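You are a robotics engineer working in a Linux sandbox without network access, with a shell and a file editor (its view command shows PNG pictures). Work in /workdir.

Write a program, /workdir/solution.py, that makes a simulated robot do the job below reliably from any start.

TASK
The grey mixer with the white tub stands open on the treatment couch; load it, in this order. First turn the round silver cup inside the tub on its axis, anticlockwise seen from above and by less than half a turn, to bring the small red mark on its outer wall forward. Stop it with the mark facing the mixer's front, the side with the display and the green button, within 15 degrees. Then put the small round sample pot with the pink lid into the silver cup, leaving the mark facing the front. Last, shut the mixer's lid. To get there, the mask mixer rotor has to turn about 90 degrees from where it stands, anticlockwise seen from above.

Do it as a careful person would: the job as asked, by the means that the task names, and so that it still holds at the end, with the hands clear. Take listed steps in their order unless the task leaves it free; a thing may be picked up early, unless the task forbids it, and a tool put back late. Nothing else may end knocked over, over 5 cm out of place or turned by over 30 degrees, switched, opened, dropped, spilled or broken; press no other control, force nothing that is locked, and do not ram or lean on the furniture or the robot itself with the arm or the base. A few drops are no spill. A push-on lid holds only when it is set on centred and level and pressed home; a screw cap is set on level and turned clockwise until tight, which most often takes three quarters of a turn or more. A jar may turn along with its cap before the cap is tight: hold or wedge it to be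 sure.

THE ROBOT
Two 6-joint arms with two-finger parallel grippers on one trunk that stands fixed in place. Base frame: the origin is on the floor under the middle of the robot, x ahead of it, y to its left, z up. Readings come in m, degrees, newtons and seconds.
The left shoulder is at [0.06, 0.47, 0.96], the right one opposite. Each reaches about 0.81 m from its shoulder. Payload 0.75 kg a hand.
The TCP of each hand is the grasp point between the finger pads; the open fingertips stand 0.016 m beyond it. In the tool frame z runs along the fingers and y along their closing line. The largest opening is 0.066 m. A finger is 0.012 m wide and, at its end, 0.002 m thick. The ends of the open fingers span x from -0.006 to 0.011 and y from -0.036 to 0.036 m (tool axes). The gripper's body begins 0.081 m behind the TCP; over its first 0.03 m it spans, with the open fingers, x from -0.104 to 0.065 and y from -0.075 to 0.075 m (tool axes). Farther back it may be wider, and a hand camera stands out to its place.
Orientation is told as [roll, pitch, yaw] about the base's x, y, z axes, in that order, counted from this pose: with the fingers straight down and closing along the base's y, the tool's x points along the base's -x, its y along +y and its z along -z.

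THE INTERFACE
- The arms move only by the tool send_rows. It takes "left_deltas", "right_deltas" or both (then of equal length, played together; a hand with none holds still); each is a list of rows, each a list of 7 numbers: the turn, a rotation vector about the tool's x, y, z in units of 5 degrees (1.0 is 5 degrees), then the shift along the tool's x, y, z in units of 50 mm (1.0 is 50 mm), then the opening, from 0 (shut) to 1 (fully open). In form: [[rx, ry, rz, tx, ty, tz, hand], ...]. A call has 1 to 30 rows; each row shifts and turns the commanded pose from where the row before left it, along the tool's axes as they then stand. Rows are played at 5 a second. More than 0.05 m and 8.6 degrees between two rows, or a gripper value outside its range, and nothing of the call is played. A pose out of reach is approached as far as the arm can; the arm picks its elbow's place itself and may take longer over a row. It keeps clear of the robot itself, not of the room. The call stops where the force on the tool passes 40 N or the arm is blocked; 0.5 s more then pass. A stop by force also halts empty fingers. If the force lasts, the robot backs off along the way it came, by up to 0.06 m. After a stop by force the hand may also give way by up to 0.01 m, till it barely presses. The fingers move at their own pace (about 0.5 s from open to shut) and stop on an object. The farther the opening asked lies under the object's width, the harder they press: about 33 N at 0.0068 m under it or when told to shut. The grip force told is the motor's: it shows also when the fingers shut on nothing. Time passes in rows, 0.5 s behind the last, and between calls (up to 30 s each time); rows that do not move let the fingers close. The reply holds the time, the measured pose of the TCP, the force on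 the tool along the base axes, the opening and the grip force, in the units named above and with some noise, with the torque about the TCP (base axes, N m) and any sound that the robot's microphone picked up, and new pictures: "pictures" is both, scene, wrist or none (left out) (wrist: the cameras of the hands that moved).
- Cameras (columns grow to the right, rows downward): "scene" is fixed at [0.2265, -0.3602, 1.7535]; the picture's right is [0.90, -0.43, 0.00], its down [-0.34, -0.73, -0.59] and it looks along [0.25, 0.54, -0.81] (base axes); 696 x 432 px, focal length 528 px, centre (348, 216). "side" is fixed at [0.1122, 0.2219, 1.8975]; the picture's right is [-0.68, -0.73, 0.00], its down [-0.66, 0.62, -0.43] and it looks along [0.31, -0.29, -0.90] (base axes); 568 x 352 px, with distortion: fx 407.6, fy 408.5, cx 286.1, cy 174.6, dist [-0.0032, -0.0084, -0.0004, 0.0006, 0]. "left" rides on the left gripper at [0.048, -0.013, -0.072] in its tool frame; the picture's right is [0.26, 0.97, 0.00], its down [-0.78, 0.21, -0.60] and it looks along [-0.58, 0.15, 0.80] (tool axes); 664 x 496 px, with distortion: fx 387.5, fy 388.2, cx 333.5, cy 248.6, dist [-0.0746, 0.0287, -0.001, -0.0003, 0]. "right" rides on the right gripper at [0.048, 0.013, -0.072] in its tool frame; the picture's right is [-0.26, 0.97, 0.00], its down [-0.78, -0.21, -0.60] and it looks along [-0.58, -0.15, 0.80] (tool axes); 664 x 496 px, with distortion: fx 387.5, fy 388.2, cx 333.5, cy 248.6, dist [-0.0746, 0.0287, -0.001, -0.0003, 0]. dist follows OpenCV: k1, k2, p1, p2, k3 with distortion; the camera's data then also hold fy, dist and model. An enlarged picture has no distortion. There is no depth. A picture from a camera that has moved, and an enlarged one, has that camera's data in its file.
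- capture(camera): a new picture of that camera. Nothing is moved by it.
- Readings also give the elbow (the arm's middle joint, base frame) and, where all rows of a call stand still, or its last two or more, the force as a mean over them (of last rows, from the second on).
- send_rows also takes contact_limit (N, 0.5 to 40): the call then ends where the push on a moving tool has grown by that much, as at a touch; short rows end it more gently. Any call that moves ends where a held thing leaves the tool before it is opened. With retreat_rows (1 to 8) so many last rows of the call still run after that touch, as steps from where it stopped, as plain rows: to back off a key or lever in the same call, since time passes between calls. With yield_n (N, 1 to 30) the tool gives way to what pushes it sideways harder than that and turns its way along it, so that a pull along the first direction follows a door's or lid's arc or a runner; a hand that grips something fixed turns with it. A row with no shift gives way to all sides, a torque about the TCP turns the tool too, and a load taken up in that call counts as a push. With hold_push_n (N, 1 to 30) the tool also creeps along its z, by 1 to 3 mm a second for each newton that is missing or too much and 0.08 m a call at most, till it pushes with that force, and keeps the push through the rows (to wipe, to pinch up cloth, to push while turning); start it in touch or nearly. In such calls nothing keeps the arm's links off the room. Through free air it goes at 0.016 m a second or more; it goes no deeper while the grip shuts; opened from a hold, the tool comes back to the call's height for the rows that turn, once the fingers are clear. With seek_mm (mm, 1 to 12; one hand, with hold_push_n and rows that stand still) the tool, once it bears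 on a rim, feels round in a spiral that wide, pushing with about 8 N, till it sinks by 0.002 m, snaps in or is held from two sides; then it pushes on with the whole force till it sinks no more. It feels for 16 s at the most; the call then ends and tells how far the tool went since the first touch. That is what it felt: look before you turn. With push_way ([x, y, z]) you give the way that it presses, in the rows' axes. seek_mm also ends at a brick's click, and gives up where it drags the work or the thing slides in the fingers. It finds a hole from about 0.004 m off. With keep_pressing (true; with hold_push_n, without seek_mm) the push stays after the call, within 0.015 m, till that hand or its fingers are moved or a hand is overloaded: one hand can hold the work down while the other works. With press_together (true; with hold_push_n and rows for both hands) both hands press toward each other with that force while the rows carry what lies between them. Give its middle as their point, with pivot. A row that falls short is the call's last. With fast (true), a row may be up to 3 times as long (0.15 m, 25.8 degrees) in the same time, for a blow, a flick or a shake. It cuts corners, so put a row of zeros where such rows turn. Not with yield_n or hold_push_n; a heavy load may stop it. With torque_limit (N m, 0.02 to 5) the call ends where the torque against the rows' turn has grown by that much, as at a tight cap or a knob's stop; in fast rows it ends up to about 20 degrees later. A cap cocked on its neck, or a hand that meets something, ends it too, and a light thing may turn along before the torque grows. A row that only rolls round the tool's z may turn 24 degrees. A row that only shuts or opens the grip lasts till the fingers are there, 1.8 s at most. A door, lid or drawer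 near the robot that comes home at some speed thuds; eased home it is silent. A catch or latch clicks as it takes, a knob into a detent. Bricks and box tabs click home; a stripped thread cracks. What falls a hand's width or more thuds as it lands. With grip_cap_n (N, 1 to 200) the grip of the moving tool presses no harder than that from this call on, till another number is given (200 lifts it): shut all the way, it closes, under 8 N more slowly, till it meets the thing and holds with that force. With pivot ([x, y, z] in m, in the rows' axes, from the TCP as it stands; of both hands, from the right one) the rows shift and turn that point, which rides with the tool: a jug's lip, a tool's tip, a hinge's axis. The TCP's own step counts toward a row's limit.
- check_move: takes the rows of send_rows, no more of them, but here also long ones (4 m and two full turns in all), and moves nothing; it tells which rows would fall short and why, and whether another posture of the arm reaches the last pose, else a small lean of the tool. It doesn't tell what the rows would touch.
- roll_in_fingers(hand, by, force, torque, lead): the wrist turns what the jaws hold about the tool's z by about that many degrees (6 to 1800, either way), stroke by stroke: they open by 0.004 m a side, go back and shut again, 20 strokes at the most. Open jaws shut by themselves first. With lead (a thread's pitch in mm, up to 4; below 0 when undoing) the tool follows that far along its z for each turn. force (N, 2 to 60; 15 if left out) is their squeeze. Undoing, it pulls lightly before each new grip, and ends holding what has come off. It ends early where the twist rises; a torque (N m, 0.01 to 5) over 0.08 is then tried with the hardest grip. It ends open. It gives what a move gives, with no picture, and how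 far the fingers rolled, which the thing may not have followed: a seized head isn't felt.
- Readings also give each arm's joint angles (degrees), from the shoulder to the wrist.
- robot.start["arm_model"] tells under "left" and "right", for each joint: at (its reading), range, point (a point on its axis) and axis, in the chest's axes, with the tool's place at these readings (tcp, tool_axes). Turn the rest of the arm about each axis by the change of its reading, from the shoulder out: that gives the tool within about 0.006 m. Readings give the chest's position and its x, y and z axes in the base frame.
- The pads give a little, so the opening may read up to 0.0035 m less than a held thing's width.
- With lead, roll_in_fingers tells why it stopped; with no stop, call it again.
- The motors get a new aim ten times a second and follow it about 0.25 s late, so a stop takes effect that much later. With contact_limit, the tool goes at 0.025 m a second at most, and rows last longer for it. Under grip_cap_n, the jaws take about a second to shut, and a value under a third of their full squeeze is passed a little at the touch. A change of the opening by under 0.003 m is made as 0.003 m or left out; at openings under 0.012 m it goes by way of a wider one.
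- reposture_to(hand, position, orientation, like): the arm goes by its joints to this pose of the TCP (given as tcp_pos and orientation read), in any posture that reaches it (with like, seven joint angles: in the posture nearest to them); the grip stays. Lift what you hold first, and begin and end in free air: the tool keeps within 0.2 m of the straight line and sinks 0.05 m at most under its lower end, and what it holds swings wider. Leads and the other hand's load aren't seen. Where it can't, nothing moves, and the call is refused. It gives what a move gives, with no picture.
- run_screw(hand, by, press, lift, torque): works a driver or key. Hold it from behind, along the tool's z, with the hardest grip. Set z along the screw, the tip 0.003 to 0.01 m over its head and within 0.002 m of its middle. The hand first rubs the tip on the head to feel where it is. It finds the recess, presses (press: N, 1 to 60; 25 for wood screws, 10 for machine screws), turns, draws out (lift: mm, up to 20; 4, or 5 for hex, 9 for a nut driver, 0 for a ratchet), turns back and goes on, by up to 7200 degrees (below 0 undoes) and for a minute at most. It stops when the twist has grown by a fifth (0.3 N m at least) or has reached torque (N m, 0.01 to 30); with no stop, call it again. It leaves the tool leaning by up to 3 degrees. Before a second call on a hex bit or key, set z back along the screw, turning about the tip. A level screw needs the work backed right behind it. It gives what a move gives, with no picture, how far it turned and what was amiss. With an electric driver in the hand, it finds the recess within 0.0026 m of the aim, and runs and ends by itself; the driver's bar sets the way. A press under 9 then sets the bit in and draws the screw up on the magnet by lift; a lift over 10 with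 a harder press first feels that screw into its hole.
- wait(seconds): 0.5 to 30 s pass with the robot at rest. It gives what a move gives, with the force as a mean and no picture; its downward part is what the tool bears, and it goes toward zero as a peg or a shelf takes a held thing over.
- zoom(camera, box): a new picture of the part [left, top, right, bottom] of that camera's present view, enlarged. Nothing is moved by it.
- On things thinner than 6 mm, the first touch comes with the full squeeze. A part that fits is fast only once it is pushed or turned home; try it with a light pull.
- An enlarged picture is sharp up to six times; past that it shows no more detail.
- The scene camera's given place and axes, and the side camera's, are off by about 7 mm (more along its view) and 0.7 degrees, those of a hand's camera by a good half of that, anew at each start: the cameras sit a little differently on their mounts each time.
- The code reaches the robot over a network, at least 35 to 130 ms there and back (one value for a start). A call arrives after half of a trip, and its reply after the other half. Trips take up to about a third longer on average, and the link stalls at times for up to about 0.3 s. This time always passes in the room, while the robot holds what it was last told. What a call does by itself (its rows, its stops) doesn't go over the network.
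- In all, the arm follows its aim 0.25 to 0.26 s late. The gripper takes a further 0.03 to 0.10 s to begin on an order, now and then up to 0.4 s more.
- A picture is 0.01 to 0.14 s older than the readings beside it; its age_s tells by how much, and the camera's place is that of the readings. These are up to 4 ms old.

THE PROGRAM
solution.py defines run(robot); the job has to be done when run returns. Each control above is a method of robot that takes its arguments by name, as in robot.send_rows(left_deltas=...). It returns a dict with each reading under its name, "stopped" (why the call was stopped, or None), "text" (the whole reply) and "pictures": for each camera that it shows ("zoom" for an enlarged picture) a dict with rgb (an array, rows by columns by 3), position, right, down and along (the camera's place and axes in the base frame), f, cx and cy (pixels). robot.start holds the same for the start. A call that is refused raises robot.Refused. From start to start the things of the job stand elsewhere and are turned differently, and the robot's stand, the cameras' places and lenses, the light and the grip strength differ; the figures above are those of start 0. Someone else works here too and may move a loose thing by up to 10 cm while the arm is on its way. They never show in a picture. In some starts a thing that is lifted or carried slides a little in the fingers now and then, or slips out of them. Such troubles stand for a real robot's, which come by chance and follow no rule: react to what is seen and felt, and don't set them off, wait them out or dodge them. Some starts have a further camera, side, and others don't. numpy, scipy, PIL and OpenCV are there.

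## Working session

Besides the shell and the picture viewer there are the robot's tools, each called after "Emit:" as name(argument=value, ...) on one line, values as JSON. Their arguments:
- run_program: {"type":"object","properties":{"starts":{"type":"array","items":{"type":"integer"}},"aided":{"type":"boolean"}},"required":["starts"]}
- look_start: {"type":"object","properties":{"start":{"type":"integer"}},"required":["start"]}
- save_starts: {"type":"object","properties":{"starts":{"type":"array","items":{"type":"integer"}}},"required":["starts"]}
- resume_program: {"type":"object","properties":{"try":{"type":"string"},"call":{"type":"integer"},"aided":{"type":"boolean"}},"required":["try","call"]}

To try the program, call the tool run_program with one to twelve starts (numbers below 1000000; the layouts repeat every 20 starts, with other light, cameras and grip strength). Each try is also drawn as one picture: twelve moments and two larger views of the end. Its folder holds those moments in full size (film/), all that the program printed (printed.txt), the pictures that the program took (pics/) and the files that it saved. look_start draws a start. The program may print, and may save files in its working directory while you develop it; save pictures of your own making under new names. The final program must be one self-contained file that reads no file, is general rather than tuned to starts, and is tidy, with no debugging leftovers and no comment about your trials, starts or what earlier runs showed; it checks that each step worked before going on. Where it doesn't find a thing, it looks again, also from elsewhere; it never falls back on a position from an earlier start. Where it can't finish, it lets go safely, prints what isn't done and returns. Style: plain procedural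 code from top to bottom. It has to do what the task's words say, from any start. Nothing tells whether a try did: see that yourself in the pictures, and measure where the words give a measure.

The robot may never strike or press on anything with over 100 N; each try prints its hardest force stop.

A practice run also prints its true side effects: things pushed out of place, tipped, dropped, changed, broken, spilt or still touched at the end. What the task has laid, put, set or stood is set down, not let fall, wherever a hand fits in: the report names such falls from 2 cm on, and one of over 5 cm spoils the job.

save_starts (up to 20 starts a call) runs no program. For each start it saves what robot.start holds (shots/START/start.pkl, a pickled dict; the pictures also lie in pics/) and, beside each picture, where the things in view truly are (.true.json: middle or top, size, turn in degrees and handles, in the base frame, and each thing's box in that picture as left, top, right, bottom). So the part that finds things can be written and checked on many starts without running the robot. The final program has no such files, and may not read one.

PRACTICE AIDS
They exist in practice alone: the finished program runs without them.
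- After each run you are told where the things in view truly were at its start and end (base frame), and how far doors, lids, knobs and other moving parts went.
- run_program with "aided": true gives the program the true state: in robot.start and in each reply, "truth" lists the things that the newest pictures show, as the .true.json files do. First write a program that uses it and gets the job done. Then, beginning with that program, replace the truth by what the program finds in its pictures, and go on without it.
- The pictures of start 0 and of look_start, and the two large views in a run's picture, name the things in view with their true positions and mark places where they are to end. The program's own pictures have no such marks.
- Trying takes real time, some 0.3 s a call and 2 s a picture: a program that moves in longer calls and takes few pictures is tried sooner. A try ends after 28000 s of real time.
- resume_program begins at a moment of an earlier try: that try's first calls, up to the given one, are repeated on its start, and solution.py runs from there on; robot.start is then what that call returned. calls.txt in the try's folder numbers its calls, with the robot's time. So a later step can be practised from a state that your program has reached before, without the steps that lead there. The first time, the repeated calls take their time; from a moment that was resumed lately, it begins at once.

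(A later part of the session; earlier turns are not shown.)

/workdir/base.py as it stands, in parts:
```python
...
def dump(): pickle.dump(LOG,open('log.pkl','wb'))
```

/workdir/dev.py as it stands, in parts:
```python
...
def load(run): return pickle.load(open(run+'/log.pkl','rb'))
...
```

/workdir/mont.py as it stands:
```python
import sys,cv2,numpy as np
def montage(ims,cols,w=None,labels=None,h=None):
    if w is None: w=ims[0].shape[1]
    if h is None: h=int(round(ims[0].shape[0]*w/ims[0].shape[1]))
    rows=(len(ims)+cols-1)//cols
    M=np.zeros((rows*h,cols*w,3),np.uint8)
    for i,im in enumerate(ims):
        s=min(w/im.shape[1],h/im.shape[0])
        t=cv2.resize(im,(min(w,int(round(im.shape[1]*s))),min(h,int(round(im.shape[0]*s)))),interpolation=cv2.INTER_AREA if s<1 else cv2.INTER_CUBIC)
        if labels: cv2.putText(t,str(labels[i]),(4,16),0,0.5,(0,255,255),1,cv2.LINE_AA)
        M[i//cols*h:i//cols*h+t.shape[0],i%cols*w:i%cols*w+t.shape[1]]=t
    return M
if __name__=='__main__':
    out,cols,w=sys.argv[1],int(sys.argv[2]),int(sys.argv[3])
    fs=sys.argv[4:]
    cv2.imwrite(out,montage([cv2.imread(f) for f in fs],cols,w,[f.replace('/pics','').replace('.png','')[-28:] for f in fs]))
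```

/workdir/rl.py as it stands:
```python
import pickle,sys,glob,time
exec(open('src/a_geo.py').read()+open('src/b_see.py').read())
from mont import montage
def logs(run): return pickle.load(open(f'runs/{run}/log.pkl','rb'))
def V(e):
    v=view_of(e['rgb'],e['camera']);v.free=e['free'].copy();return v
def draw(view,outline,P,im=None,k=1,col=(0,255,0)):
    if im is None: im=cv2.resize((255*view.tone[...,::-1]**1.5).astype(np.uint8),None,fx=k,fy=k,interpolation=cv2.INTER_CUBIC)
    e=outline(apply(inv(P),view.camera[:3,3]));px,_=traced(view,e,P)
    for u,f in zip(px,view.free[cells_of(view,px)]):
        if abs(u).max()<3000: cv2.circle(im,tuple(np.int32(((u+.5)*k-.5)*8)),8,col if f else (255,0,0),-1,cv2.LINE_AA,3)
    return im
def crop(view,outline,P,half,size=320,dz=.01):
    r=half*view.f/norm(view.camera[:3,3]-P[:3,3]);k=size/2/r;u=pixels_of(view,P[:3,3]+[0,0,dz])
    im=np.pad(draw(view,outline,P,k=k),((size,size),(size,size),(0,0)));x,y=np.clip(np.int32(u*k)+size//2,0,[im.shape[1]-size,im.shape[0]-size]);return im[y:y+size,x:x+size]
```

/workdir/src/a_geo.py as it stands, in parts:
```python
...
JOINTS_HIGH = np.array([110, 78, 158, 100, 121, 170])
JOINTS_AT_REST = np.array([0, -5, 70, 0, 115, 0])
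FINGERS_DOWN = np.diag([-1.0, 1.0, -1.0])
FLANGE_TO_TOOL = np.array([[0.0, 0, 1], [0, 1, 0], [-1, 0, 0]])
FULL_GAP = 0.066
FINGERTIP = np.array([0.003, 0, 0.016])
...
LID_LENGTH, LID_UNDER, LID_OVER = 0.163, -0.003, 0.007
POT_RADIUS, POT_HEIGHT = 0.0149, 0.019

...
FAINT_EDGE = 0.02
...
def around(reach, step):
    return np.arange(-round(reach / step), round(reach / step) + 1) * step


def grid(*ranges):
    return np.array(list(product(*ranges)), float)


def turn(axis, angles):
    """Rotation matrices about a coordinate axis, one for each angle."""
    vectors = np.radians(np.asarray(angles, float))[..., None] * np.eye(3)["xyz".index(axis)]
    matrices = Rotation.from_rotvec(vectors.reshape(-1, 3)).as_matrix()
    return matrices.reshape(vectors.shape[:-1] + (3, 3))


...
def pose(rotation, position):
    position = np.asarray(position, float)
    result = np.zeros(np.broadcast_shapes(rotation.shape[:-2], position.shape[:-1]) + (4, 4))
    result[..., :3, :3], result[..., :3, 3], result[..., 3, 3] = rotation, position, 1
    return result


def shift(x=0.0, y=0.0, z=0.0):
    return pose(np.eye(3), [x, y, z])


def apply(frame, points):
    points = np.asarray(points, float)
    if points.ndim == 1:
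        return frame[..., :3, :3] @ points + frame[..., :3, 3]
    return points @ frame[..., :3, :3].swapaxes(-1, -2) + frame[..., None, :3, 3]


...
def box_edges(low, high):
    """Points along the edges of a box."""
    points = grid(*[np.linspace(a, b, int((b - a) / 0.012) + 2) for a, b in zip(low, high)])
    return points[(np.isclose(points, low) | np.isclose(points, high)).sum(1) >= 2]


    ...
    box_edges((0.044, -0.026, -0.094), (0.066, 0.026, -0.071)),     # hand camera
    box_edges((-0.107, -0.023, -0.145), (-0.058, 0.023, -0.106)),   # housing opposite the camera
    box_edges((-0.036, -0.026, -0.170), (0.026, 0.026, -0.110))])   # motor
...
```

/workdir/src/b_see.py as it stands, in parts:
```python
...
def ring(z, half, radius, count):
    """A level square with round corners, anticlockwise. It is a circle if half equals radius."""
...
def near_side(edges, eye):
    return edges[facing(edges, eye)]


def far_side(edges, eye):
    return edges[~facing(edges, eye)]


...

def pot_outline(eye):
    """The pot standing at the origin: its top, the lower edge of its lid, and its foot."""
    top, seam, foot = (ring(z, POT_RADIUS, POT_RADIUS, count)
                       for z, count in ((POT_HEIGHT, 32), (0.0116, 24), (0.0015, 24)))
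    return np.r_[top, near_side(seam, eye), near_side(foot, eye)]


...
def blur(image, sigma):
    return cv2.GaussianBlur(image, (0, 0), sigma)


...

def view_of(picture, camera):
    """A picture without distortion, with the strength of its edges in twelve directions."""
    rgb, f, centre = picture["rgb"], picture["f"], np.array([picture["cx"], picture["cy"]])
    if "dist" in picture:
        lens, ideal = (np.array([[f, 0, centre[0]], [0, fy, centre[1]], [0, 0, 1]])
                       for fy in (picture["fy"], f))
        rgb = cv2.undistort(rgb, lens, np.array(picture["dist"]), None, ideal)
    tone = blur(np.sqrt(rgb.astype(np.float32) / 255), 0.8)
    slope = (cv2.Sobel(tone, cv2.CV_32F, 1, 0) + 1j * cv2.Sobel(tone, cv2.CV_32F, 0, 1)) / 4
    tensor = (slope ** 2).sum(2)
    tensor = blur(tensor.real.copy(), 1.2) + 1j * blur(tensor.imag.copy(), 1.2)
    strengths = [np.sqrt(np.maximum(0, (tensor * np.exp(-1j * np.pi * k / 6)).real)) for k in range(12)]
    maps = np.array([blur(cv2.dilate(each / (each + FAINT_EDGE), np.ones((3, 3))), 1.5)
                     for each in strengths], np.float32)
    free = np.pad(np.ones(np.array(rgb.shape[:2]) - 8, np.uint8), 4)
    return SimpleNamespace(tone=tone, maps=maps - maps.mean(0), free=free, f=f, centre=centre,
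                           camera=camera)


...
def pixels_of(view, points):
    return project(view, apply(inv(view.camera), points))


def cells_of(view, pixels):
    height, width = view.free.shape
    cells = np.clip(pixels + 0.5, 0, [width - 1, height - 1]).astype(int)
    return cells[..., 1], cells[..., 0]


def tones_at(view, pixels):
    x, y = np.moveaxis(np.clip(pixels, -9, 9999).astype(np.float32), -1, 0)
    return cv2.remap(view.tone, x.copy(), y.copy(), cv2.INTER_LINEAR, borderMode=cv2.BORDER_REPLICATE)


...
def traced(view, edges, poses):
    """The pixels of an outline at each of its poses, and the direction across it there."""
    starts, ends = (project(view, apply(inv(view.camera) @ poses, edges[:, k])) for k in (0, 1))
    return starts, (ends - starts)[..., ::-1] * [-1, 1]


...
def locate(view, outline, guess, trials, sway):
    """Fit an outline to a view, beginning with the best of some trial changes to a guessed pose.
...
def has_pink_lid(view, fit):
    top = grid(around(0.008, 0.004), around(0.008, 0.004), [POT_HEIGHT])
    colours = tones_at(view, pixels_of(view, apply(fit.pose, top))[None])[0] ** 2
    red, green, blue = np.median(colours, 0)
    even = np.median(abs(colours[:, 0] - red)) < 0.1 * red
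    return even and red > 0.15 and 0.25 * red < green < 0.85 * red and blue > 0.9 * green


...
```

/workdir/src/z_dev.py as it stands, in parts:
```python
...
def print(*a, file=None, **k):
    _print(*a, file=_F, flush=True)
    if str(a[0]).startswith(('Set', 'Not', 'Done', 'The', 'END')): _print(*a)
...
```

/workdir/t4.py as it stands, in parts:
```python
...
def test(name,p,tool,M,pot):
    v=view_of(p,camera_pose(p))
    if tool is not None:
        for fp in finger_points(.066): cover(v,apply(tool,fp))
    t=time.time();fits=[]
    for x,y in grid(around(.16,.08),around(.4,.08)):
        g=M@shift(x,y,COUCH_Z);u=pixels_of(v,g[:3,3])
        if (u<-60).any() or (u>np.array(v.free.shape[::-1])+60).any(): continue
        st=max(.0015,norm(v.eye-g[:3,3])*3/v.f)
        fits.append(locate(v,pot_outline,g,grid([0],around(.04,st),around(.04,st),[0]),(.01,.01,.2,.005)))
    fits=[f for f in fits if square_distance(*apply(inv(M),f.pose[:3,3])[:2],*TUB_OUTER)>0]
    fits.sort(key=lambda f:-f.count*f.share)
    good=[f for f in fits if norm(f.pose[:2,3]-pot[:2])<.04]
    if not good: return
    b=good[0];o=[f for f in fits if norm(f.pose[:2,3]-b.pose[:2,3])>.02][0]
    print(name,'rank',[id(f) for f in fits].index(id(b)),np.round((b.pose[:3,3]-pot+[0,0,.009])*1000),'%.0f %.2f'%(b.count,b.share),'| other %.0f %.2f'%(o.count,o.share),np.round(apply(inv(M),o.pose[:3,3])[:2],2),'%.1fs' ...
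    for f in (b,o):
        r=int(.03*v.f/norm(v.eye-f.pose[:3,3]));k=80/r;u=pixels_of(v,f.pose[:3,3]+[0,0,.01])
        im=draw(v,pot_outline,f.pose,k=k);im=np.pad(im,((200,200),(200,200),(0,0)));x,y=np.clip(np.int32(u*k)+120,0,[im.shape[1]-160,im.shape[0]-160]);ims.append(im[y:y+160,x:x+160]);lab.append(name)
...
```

View /tmp/m.png

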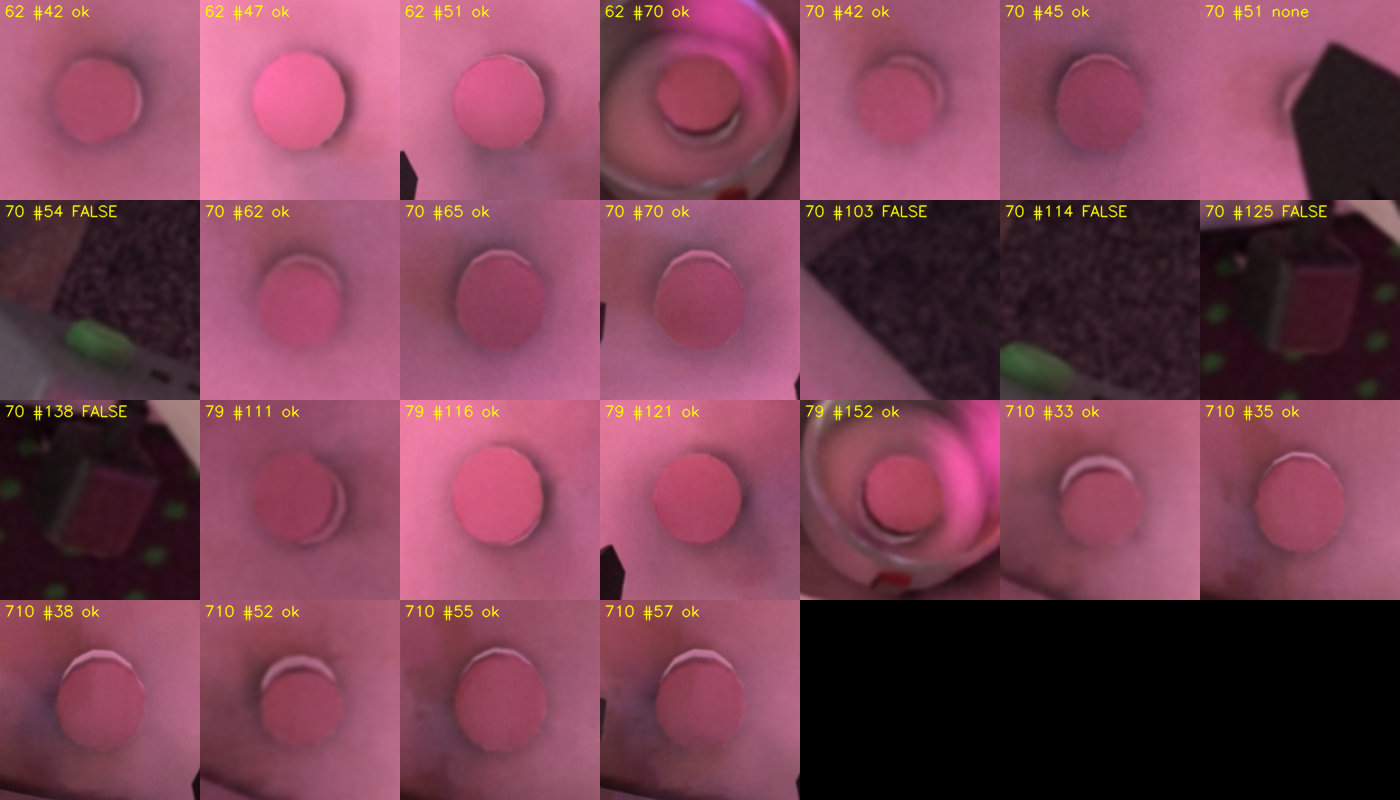

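```bash
cd /workdir && cat > t_pot2.py <<'E'
from rl import *
import sys
def measures(view,fit):
    eye=apply(inv(fit.pose),view.camera[:3,3])
    e=pot_outline(eye);px,ac=traced(view,e,fit.pose)
    ways = np.rint(np.arctan2(ac[..., 1], ac[..., 0]) * 12 / np.pi).astype(int) % 12
    c=cells_of(view,px);fr=view.free[c]
    score=(view.maps[(ways,*c)]*fr).sum()/max(fr.sum(),1)
    sp=turn('z',np.arange(0,360,15))[...,0]
    def col(r,z): return np.log(tones_at(view,pixels_of(view,apply(fit.pose,sp*r+[0,0,z]))[None])[0]**2+.02)
    i=np.r_[col(.005,POT_HEIGHT),col(.011,POT_HEIGHT)];o=col(.026,.009)
    ci=i[:,0]-i[:,1];co=o[:,0]-o[:,1]
    return score,np.median(ci),np.std(ci),np.median(np.median(ci)-co),np.percentile(np.median(ci)-co,25),np.exp(np.median(i[:,0])),np.median(i[:,2]-i[:,1])
T=[];F=[]
for run in sys.argv[1:]:
    for e in logs(run):
        if e['tag']!='pot': continue
        t=np.array(e['truth'].get('sample pot of cream')['centre'])
        view=V(e);middle,reach=e['middle'],e['reach']
        for x, y in grid(*[around(reach - 0.04, 0.08)] * 2):
            guess = shift(*(middle + [x, y, 0]))
            if (abs(pixels_of(view, guess[:3, 3]) - view.centre) < 1.3 * view.centre).all():
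                steps = around(0.04, 3 * norm(view.camera[:3, 3] - guess[:3, 3]) / view.f)
                fit=locate(view, pot_outline, guess, grid([0], steps, steps, around(0.006, 0.006)),(0.01, 0.01, 0.2, 0.005))
                row=[fit.count,fit.share,*measures(view,fit),has_pink_lid(view,fit),e['n']]
                (T if norm(fit.pose[:3,3]+[0,0,.009]-t)<.013 else F).append(row)
np.set_printoptions(precision=2,suppress=True,linewidth=150)
T=np.array(T);F=np.array(F);pickle.dump((T,F),open('/tmp/tf.pkl','wb'))
print('count share score chroma std contrast c25 red b-g pink n');print(T);F=F[F[:,0]>15];print(len(F));print(F[np.argsort(-F[:,2])[:12]]);print(F[np.argsort(-F[:,1])[:12]])
E
OMP_NUM_THREADS=1 python t_pot2.py 006_start2 007_start0 007_start9 007_start10
```

```text
count share score chroma std contrast c25 red b-g pink n
[[ 39.6    0.73   0.35   0.77   0.01   0.18   0.16   0.69   0.3    1.    42.  ]
 [ 38.15   0.83   0.36   0.77   0.01   0.21   0.18   0.93   0.34   1.    47.  ]
 [ 34.65   0.72   0.36   0.78   0.02   0.21   0.18   0.81   0.34   1.    51.  ]
 [ 43.23   0.8    0.37   0.82   0.01   0.19   0.01   0.62   0.23   1.    70.  ]
 [ 26.52   0.51   0.29   0.78   0.02   0.19   0.18   0.68   0.32   1.    42.  ]
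 [ 42.11   0.75   0.3    0.78   0.02   0.19   0.18   0.69   0.33   1.    42.  ]
 [ 30.21   0.58   0.32   0.76   0.02   0.18   0.17   0.58   0.33   1.    45.  ]
 [  4.05   0.68   0.37   0.32   0.07  -0.26  -0.27   0.17   0.11   0.    51.  ]
 [ 24.96   0.48   0.32   0.8    0.02   0.2    0.2    0.69   0.36   1.    62.  ]
 [ 36.98   0.68   0.32   0.8    0.01   0.21   0.2    0.69   0.36   1.    62.  ]
 [ 33.59   0.65   0.33   0.76   0.02   0.17   0.16   0.57   0.34   1.    65.  ]
 [ 28.91   0.56   0.31   0.77   0.02   0.21   0.2    0.59   0.31   1.    70.  ]
 [ 39.37   0.76   0.33   0.82   0.01   0.2    0.18   0.6    0.31   1.   111.  ]
 [ 40.93   0.79   0.33   0.82   0.01   0.2    0.18   0.6    0.31   1.   111.  ]
 [ 41.76   0.77   0.33   0.82   0.01   0.2    0.18   0.6    0.31   1.   111.  ]
 [ 42.42   0.79   0.33   0.82   0.01   0.2    0.18   0.6    0.31   1.   111.  ]
 [ 31.56   0.66   0.37   0.83   0.01   0.2    0.19   0.85   0.32   1.   116.  ]
 [ 33.04   0.83   0.36   0.85   0.02   0.22   0.2    0.7    0.32   1.   121.  ]
 [ 45.28   0.84   0.38   0.87   0.01   0.26   0.1    0.69   0.27   1.   152.  ]
 [ 43.2    0.8    0.34   0.73   0.01   0.15   0.12   0.64   0.26   1.    33.  ]
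 [ 42.71   0.79   0.34   0.73   0.01   0.15   0.12   0.64   0.26   1.    33.  ]
 [ 32.09   0.62   0.36   0.74   0.01   0.17   0.11   0.65   0.28   1.    35.  ]
 [ 37.63   0.75   0.35   0.73   0.02   0.17   0.09   0.6    0.28   1.    38.  ]
 [ 41.49   0.77   0.34   0.75   0.02   0.15   0.12   0.59   0.25   1.    52.  ]
 [ 42.37   0.78   0.34   0.75   0.02   0.15   0.12   0.59   0.25   1.    52.  ]
 [ 38.51   0.74   0.35   0.75   0.01   0.17   0.12   0.61   0.28   1.    55.  ]
 [ 35.09   0.67   0.33   0.73   0.03   0.16   0.09   0.59   0.28   1.    57.  ]]
381
[[ 31.89   0.64   0.39  -0.06   0.11  -0.55  -0.56   0.13  -0.22   0.   174.  ]
 [ 30.36   0.61   0.38  -0.06   0.11  -0.54  -0.55   0.13  -0.22   0.   198.  ]
 [ 19.32   0.34   0.38   0.09   0.18  -0.38  -0.4    0.22  -0.23   0.   248.  ]
 [ 23.22   0.41   0.38   0.09   0.19  -0.37  -0.4    0.19  -0.22   0.   168.  ]
 [ 17.08   0.63   0.38   0.21   0.16  -0.29  -0.31   0.16  -0.12   0.   151.  ]
 [ 15.39   0.55   0.37   0.19   0.16  -0.31  -0.33   0.17  -0.17   0.   242.  ]
 [ 26.3    0.53   0.37  -0.12   0.12  -0.62  -0.63   0.13  -0.27   0.   229.  ]
 [ 24.22   0.48   0.37  -0.12   0.12  -0.61  -0.63   0.12  -0.26   0.   254.  ]
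 [ 22.05   0.39   0.37   0.03   0.17  -0.44  -0.46   0.2   -0.24   0.   223.  ]
 [ 15.54   0.58   0.37   0.2    0.16  -0.29  -0.3    0.17  -0.12   0.   114.  ]
 [ 26.82   0.54   0.36  -0.13   0.12  -0.62  -0.64   0.12  -0.26   0.   174.  ]
 [ 32.5    0.65   0.35  -0.13   0.11  -0.62  -0.64   0.12  -0.26   0.   254.  ]]
[[ 32.5    0.65   0.35  -0.13   0.11  -0.62  -0.64   0.12  -0.26   0.   254.  ]
 [ 31.89   0.64   0.39  -0.06   0.11  -0.55  -0.56   0.13  -0.22   0.   174.  ]
 [ 17.08   0.63   0.38   0.21   0.16  -0.29  -0.31   0.16  -0.12   0.   151.  ]
 [ 30.77   0.62   0.35  -0.14   0.1   -0.64  -0.65   0.13  -0.29   0.   229.  ]
 [ 34.4    0.61   0.3    0.26   0.16  -0.24  -0.25   0.18  -0.2    0.   162.  ]
 [ 34.37   0.61   0.31   0.25   0.16  -0.24  -0.25   0.21  -0.2    0.   217.  ]
 [ 33.05   0.61   0.3    0.24   0.17  -0.25  -0.26   0.2   -0.19   0.   242.  ]
 [ 30.36   0.61   0.38  -0.06   0.11  -0.54  -0.55   0.13  -0.22   0.   198.  ]
 [ 32.39   0.6    0.31   0.22   0.17  -0.27  -0.28   0.2   -0.22   0.   186.  ]
 [ 31.94   0.59   0.13   0.48   0.04  -0.01  -0.04   0.2    0.25   1.   114.  ]
 [ 31.94   0.59   0.31   0.25   0.16  -0.23  -0.25   0.19  -0.21   0.   151.  ]
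 [ 33.11   0.59   0.31   0.25   0.16  -0.24  -0.25   0.21  -0.2    0.   125.  ]]
```

```bash
cd /workdir && python - <<'E'
import pickle,numpy as np
np.set_printoptions(precision=2,suppress=True,linewidth=150)
T,F=pickle.load(open('/tmp/tf.pkl','rb'))
G=F[(F[:,0]>12)&(F[:,4]<.06)&(F[:,3]>.35)]
print(len(G));print(G[np.argsort(-G[:,2])[:14]]);print(G[np.argsort(-G[:,5])[:8]])
E
cat > t_pot3.py <<'E'
from rl import *
ims=[]
for run,ns in [('006_start2',[47,51]),('007_start0',[45,70]),('007_start9',[116]),('007_start10',[35,38,57])]:
    for e in logs(run):
        if e['tag']=='pot' and e['n'] in ns: ims.append(crop(V(e),pot_outline,shift(*e['result']),.024,390))
cv2.imwrite('/tmp/m.png',montage(ims,4))
E
python t_pot3.py
```

```text
112
[[ 20.91   0.42   0.3    0.46   0.01  -0.    -0.05   0.7    0.08   1.    54.  ]
 [ 19.83   0.45   0.3    0.46   0.01  -0.    -0.05   0.7    0.08   1.    54.  ]
 [ 18.9    0.4    0.3    0.46   0.01  -0.    -0.04   0.7    0.08   1.    54.  ]
 [ 18.54   0.34   0.24   0.44   0.04   0.06   0.02   0.08   0.2    0.    42.  ]
 [ 26.     0.46   0.23   0.92   0.04   0.06  -0.03   0.26   0.37   1.    54.  ]
 [ 16.57   0.46   0.23   0.51   0.01  -0.06  -0.13   0.26   0.22   1.    33.  ]
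 [ 17.78   0.47   0.23   0.51   0.01  -0.06  -0.13   0.26   0.22   1.    33.  ]
 [ 24.13   0.45   0.23   0.86   0.05   0.15  -0.07   0.26   0.48   1.   198.  ]
 [ 25.01   0.46   0.22   0.87   0.06   0.09  -0.12   0.25   0.48   1.   174.  ]
 [ 24.8    0.46   0.22   0.92   0.04   0.08  -0.     0.25   0.39   1.   138.  ]
 [ 20.19   0.41   0.22   0.56   0.01  -0.02  -0.25   0.6    0.16   1.   198.  ]
 [ 12.84   0.35   0.21   0.35   0.05  -0.05  -0.08   0.19   0.08   0.    54.  ]
 [ 24.53   0.44   0.21   0.92   0.05   0.06  -0.03   0.26   0.38   1.   186.  ]
 [ 15.65   0.35   0.21   0.46   0.02   0.01  -0.02   0.25   0.13   1.   111.  ]]
[[ 15.18   0.28   0.11   0.93   0.04   0.22   0.15   0.59   0.52   1.    52.  ]
 [ 24.13   0.45   0.23   0.86   0.05   0.15  -0.07   0.26   0.48   1.   198.  ]
 [ 25.01   0.46   0.22   0.87   0.06   0.09  -0.12   0.25   0.48   1.   174.  ]
 [ 17.6    0.31   0.2    0.91   0.04   0.08  -0.04   0.25   0.36   1.   242.  ]
 [ 24.8    0.46   0.22   0.92   0.04   0.08  -0.     0.25   0.39   1.   138.  ]
 [ 26.     0.46   0.23   0.92   0.04   0.06  -0.03   0.26   0.37   1.    54.  ]
 [ 21.48   0.4    0.14   0.52   0.03   0.06   0.03   0.54   0.2    1.   186.  ]
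 [ 18.54   0.34   0.24   0.44   0.04   0.06   0.02   0.08   0.2    0.    42.  ]]
```

View /tmp/m.png

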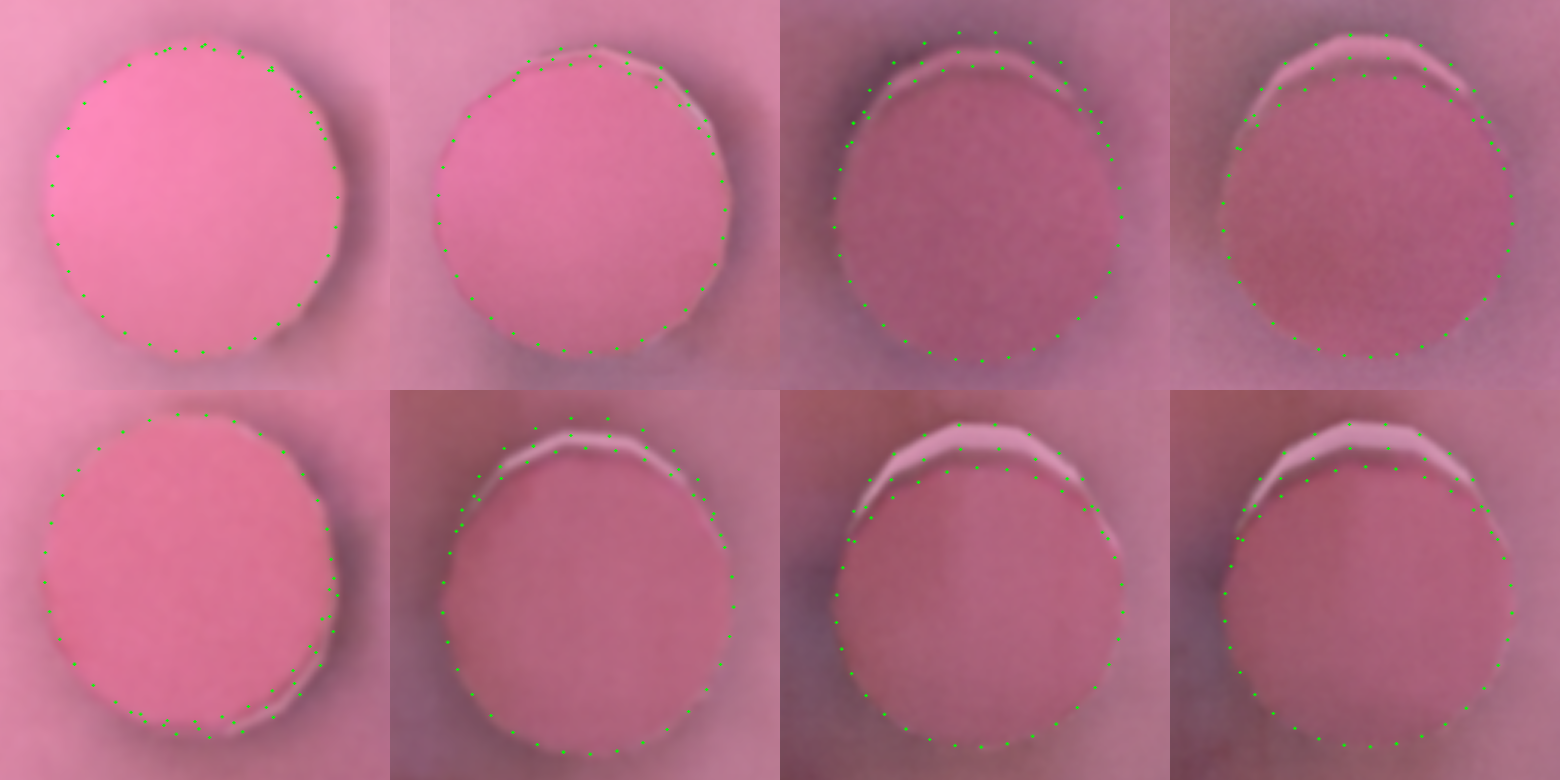

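```bash
cd /workdir && cat > t_pot4.py <<'E'
from rl import *
def edges_of(tone):
    slope = (cv2.Sobel(tone, cv2.CV_32F, 1, 0) + 1j * cv2.Sobel(tone, cv2.CV_32F, 0, 1)) / 4
    tensor = (slope ** 2).sum(2)
    tensor = blur(tensor.real.copy(), 1.2) + 1j * blur(tensor.imag.copy(), 1.2)
    strengths = [np.sqrt(np.maximum(0, (tensor * np.exp(-1j * np.pi * k / 6)).real)) for k in range(12)]
    maps = np.array([blur(cv2.dilate(each / (each + FAINT_EDGE), np.ones((3, 3))), 1.5) for each in strengths], np.float32)
    return maps-maps.mean(0)
def lid_outline(eye):
    return np.r_[far_side(ring(POT_HEIGHT,.015,.015,48),eye),near_side(ring(.0116,.015,.015,48),eye)]
ims=[]
for run in sys.argv[1:]:
    for e in logs(run):
        if e['tag']!='pot' or e['result'] is None: continue
        t=np.array(e['truth'].get('sample pot of cream')['centre'])
        if norm(e['result']+[0,0,.009]-t)>.02: continue
        v=V(e);t0=v.tone
        v.tone=blur(t0/(t0.mean(2,keepdims=True)+.05),.8)*1.5;v.maps=edges_of(v.tone)
        g=shift(*e['result'][:2],t[2]-.009);steps = around(0.01, 3 * norm(v.camera[:3, 3] - g[:3, 3]) / v.f)
        fit=locate(v,lid_outline,g,grid([0], steps, steps, around(0.006, 0.006)),(0.01, 0.01, 0.2, 0.005))
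        print(run,e['n'],'d%.2f'%norm(v.camera[:3,3]-t),np.round(1000*(e['result']+[0,0,.0095]-t),1),np.round(1000*(fit.pose[:3,3]+[0,0,.0095]-t),1),'%.0f %.2f'%(fit.count,fit.share))
        v.tone=np.clip((v.tone-1.35)*1.5+.5,0,1);ims.append(crop(v,lid_outline,fit.pose,.024,260))
cv2.imwrite('/tmp/m.png',montage(ims,6))
E
OMP_NUM_THREADS=1 python t_pot4.py 006_start2 007_start0 007_start9 007_start10
```

```text
006_start2 42 d0.32 [-2.1  4.2 -2.7] [-1.5  4.3 -4. ] 38 0.79
006_start2 47 d0.18 [ 1.4  1.3 -8.3] [ 1.6  2.1 -3.9] 40 0.83
006_start2 51 d0.12 [ 1.3  2.1 -5.2] [ 1.1  2.4 -4. ] 41 0.85
006_start2 70 d0.33 [ 1.9  1.9 -7.4] [ 0.8  3.1 -4.1] 43 0.90
007_start0 42 d0.33 [-3.1  8.2  3.6] [-0.7  9.2 -3.3] 42 0.88
007_start0 45 d0.18 [-1.7  7.4 10.4] [1.2 8.3 3. ] 38 0.79
007_start0 62 d0.32 [-2.1 -1.   2.6] [-1.3  1.1 -3.8] 44 0.91
007_start0 65 d0.18 [2.2 1.  4.4] [2.9 1.6 1.9] 42 0.87
007_start0 70 d0.13 [0.7 0.9 3.7] [1.3 1.2 2.5] 35 0.72
007_start9 111 d0.32 [  0.5 -11.6   1.6] [  2.3 -11.9  -3.1] 44 0.92
007_start9 116 d0.19 [ 7.1 -9.7  3.4] [ 7.1 -9.   1.3] 36 0.74
007_start9 121 d0.14 [ 5.  -7.9  3.8] [ 4.5 -7.7  2.5] 34 0.70
007_start9 152 d0.34 [ 2.5 -7.8 -0.2] [ 2.9 -6.9 -1.4] 42 0.88
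007_start10 33 d0.34 [6.3 2.2 3.1] [ 8.9  1.7 -2.2] 38 0.79
007_start10 35 d0.19 [ 2.1  1.5 10.4] [4.1 0.2 3.5] 35 0.73
007_start10 38 d0.14 [3.7 0.7 5.4] [4.2 0.4 3.9] 35 0.73
007_start10 52 d0.34 [ 1.2 -1.1  1.1] [ 4.1 -1.4 -4.7] 45 0.93
007_start10 55 d0.18 [ 0.2 -0.7  2.2] [ 0.5 -1.   0.9] 35 0.72
007_start10 57 d0.14 [ 0.4 -0.9  2.1] [ 0.8 -1.2  0.7] 33 0.69
```

View /tmp/m.png

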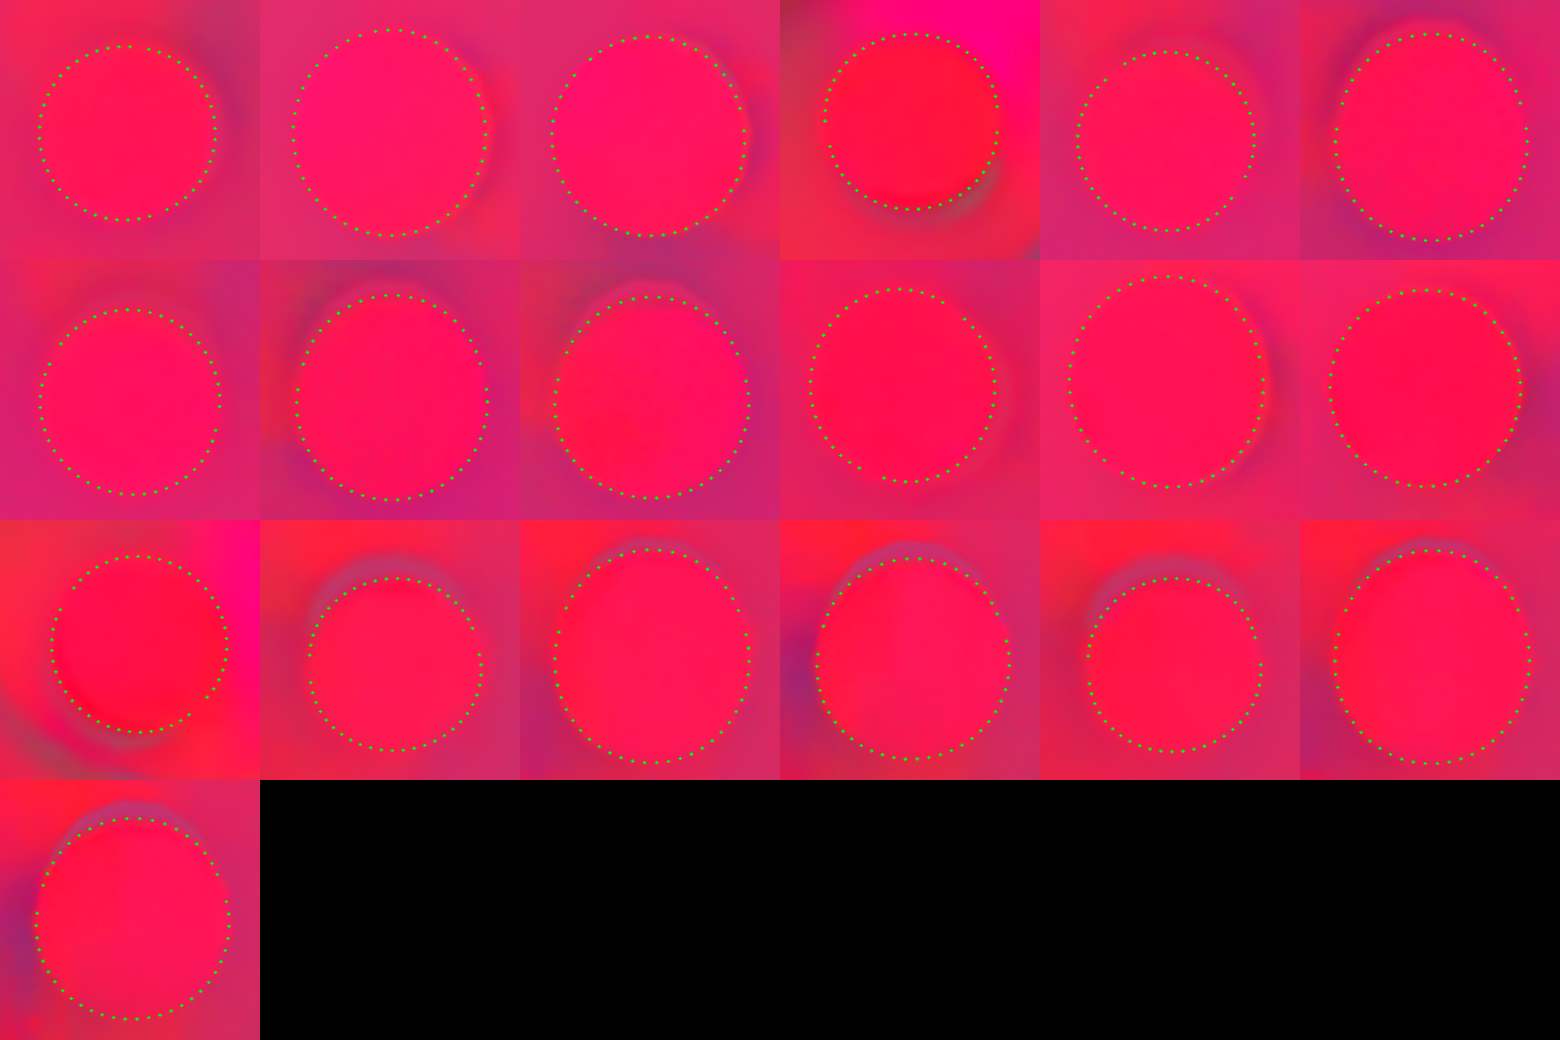

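```bash
cd /workdir && cp -r src src_v007 && python - <<'E'
import re
def sub(path,old,new,n=1):
    s=open(path).read(); assert s.count(old)==n,(path,old,s.count(old)); open(path,'w').write(s.replace(old,new))
def subdef(path,name,new):
    s=open(path).read(); m=re.search(r'^def %s\(.*?(?=^def |^# ---|^[A-Z_]+ = |\Z)'%name,s,re.S|re.M); assert m,name
    open(path,'w').write(s[:m.start()]+(new.strip('\n')+'\n\n\n' if new.strip() else '')+s[m.end():])
open('ed.py','w').write('''import re
def sub(path,old,new,n=1):
    path='src/'+path
    s=open(path).read(); assert s.count(old)==n,(path,old,s.count(old)); open(path,'w').write(s.replace(old,new))
def subdef(path,name,new):
    path='src/'+path
    s=open(path).read(); m=re.search(r'^def %s\\(.*?(?=^def |^# ---|^[A-Z_]+ = |\\Z)'%name,s,re.S|re.M); assert m,name
    tail=s[m.end():]
    open(path,'w').write(s[:m.start()]+(new.strip('\\n')+('\\n\\n\\n' if tail else '\\n') if new.strip() else '')+tail)
''')
E
python - <<'E'
from ed import *
sub('a_geo.py',"box_edges((-0.107, -0.023, -0.145), (-0.058, 0.023, -0.106)),   # housing","box_edges((-0.107, -0.023, -0.145), (-0.020, 0.023, -0.106)),   # housing")
sub('a_geo.py',"POT_RADIUS, POT_HEIGHT = 0.0149, 0.019","POT_RADIUS, POT_HEIGHT, POT_SEAM = 0.015, 0.019, 0.0116")
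sub('a_geo.py',"JOINTS_AT_REST = np.array([0, -5, 70, 0, 115, 0])\n","JOINTS_AT_REST = np.array([0, -5, 70, 0, 115, 0])\nFRICTION_LAG = np.array([0.1, 0.4, 0.35, 0.15, 0.25, 0.1])\nLAG_PER_REACH = np.array([0, 1.1, 0, 0, 0, 0])\n")
subdef('b_see.py','pot_outline','''
def pot_outline(eye):
    """The silhouette of the pink lid, with the pot standing at the origin."""
    top, seam = (ring(z, POT_RADIUS, POT_RADIUS, 48) for z in (POT_HEIGHT, POT_SEAM))
    return np.r_[far_side(top, eye), near_side(seam, eye)]
''')
sub('b_see.py','''def view_of(picture, camera):
    """A picture without distortion, with the strength of its edges in twelve directions."""''','''def view_of(picture, camera, hues=False):
    """A picture without distortion, with the strength of its edges in twelve directions.

    With hues, light and shade are taken out and only the colours are left.
    """''')
sub('b_see.py','''    slope = (cv2''','''    if hues:
        tone = 1.5 * blur(tone / (tone.mean(2, keepdims=True) + 0.05), 0.8)
    slope = (cv2''')
E
sed -i 's/def V(e):/def V(e,hues=False):/; s/view_of(e\[.rgb.\],e\[.camera.\])/view_of(e["rgb"],e["camera"],hues)/' rl.py
python - <<'E'
s=open('t_pot2.py').read()
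s=s.replace("view=V(e);","view=V(e,True);").replace("has_pink_lid(view,fit),","").replace("**2+.02)",")").replace("o=col(.026,.009)","o=col(.022,.015)").replace("np.exp(np.median(i[:,0]))","np.exp(i).mean()/1.5").replace(" pink n"," n")
s=s.replace("print(T);F=F[F[:,0]>15];print(len(F));print(F[np.argsort(-F[:,2])[:12]]);print(F[np.argsort(-F[:,1])[:12]])","T=T[T[:,0]>10];print(len(T));print(T.min(0));print(T.max(0));F=F[(F[:,0]>12)&(F[:,4]<.04)&(F[:,3]>.15)];print(len(F));print(F[np.argsort(-F[:,1])[:16]])")
open('t_pot2.py','w').write(s)
E
OMP_NUM_THREADS=1 python t_pot2.py 006_start2 007_start0 007_start9 007_start10
```

```text
count share score chroma std contrast c25 red b-g n
26
[33.05  0.69  0.32  0.38  0.    0.08 -0.02  0.92  0.12 33.  ]
[ 44.55   0.93   0.37   0.45   0.01   0.11   0.1    0.94   0.19 152.  ]
94
[[ 12.25   0.77   0.01   0.36   0.04   0.    -0.02   0.86   0.14 186.  ]
 [ 32.68   0.68   0.18   0.53   0.04   0.17  -0.02   0.88   0.23 186.  ]
 [ 12.9    0.68   0.2    0.35   0.03   0.03   0.01   0.88   0.18  42.  ]
 [ 23.56   0.64   0.27   0.53   0.04   0.2   -0.02   0.88   0.23 217.  ]
 [ 30.55   0.64   0.22   0.53   0.03   0.15  -0.03   0.88   0.23 138.  ]
 [ 29.52   0.62   0.23   0.55   0.04   0.2   -0.02   0.88   0.25 151.  ]
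 [ 29.3    0.61   0.23   0.52   0.03   0.14  -0.06   0.88   0.23 242.  ]
 [ 29.08   0.61   0.27   0.52   0.04   0.05  -0.09   0.88   0.21 162.  ]
 [ 28.94   0.6    0.21   0.52   0.03   0.18  -0.     0.88   0.22 114.  ]
 [ 27.92   0.58   0.07   0.33   0.03  -0.    -0.04   0.87   0.19 189.  ]
 [ 23.64   0.58   0.22   0.52   0.03   0.15  -0.01   0.88   0.23 125.  ]
 [ 26.24   0.55  -0.03   0.6    0.03   0.03  -0.02   0.86   0.35 254.  ]
 [ 25.58   0.53   0.26   0.52   0.04   0.16  -0.03   0.88   0.23  54.  ]
 [ 25.3    0.53   0.12   0.29   0.03   0.    -0.01   0.87   0.15  54.  ]
 [ 25.13   0.52   0.14   0.29   0.02   0.04   0.     0.88   0.14 151.  ]
 [ 24.97   0.52   0.04   0.34   0.04   0.04  -0.02   0.85   0.14 198.  ]]
```

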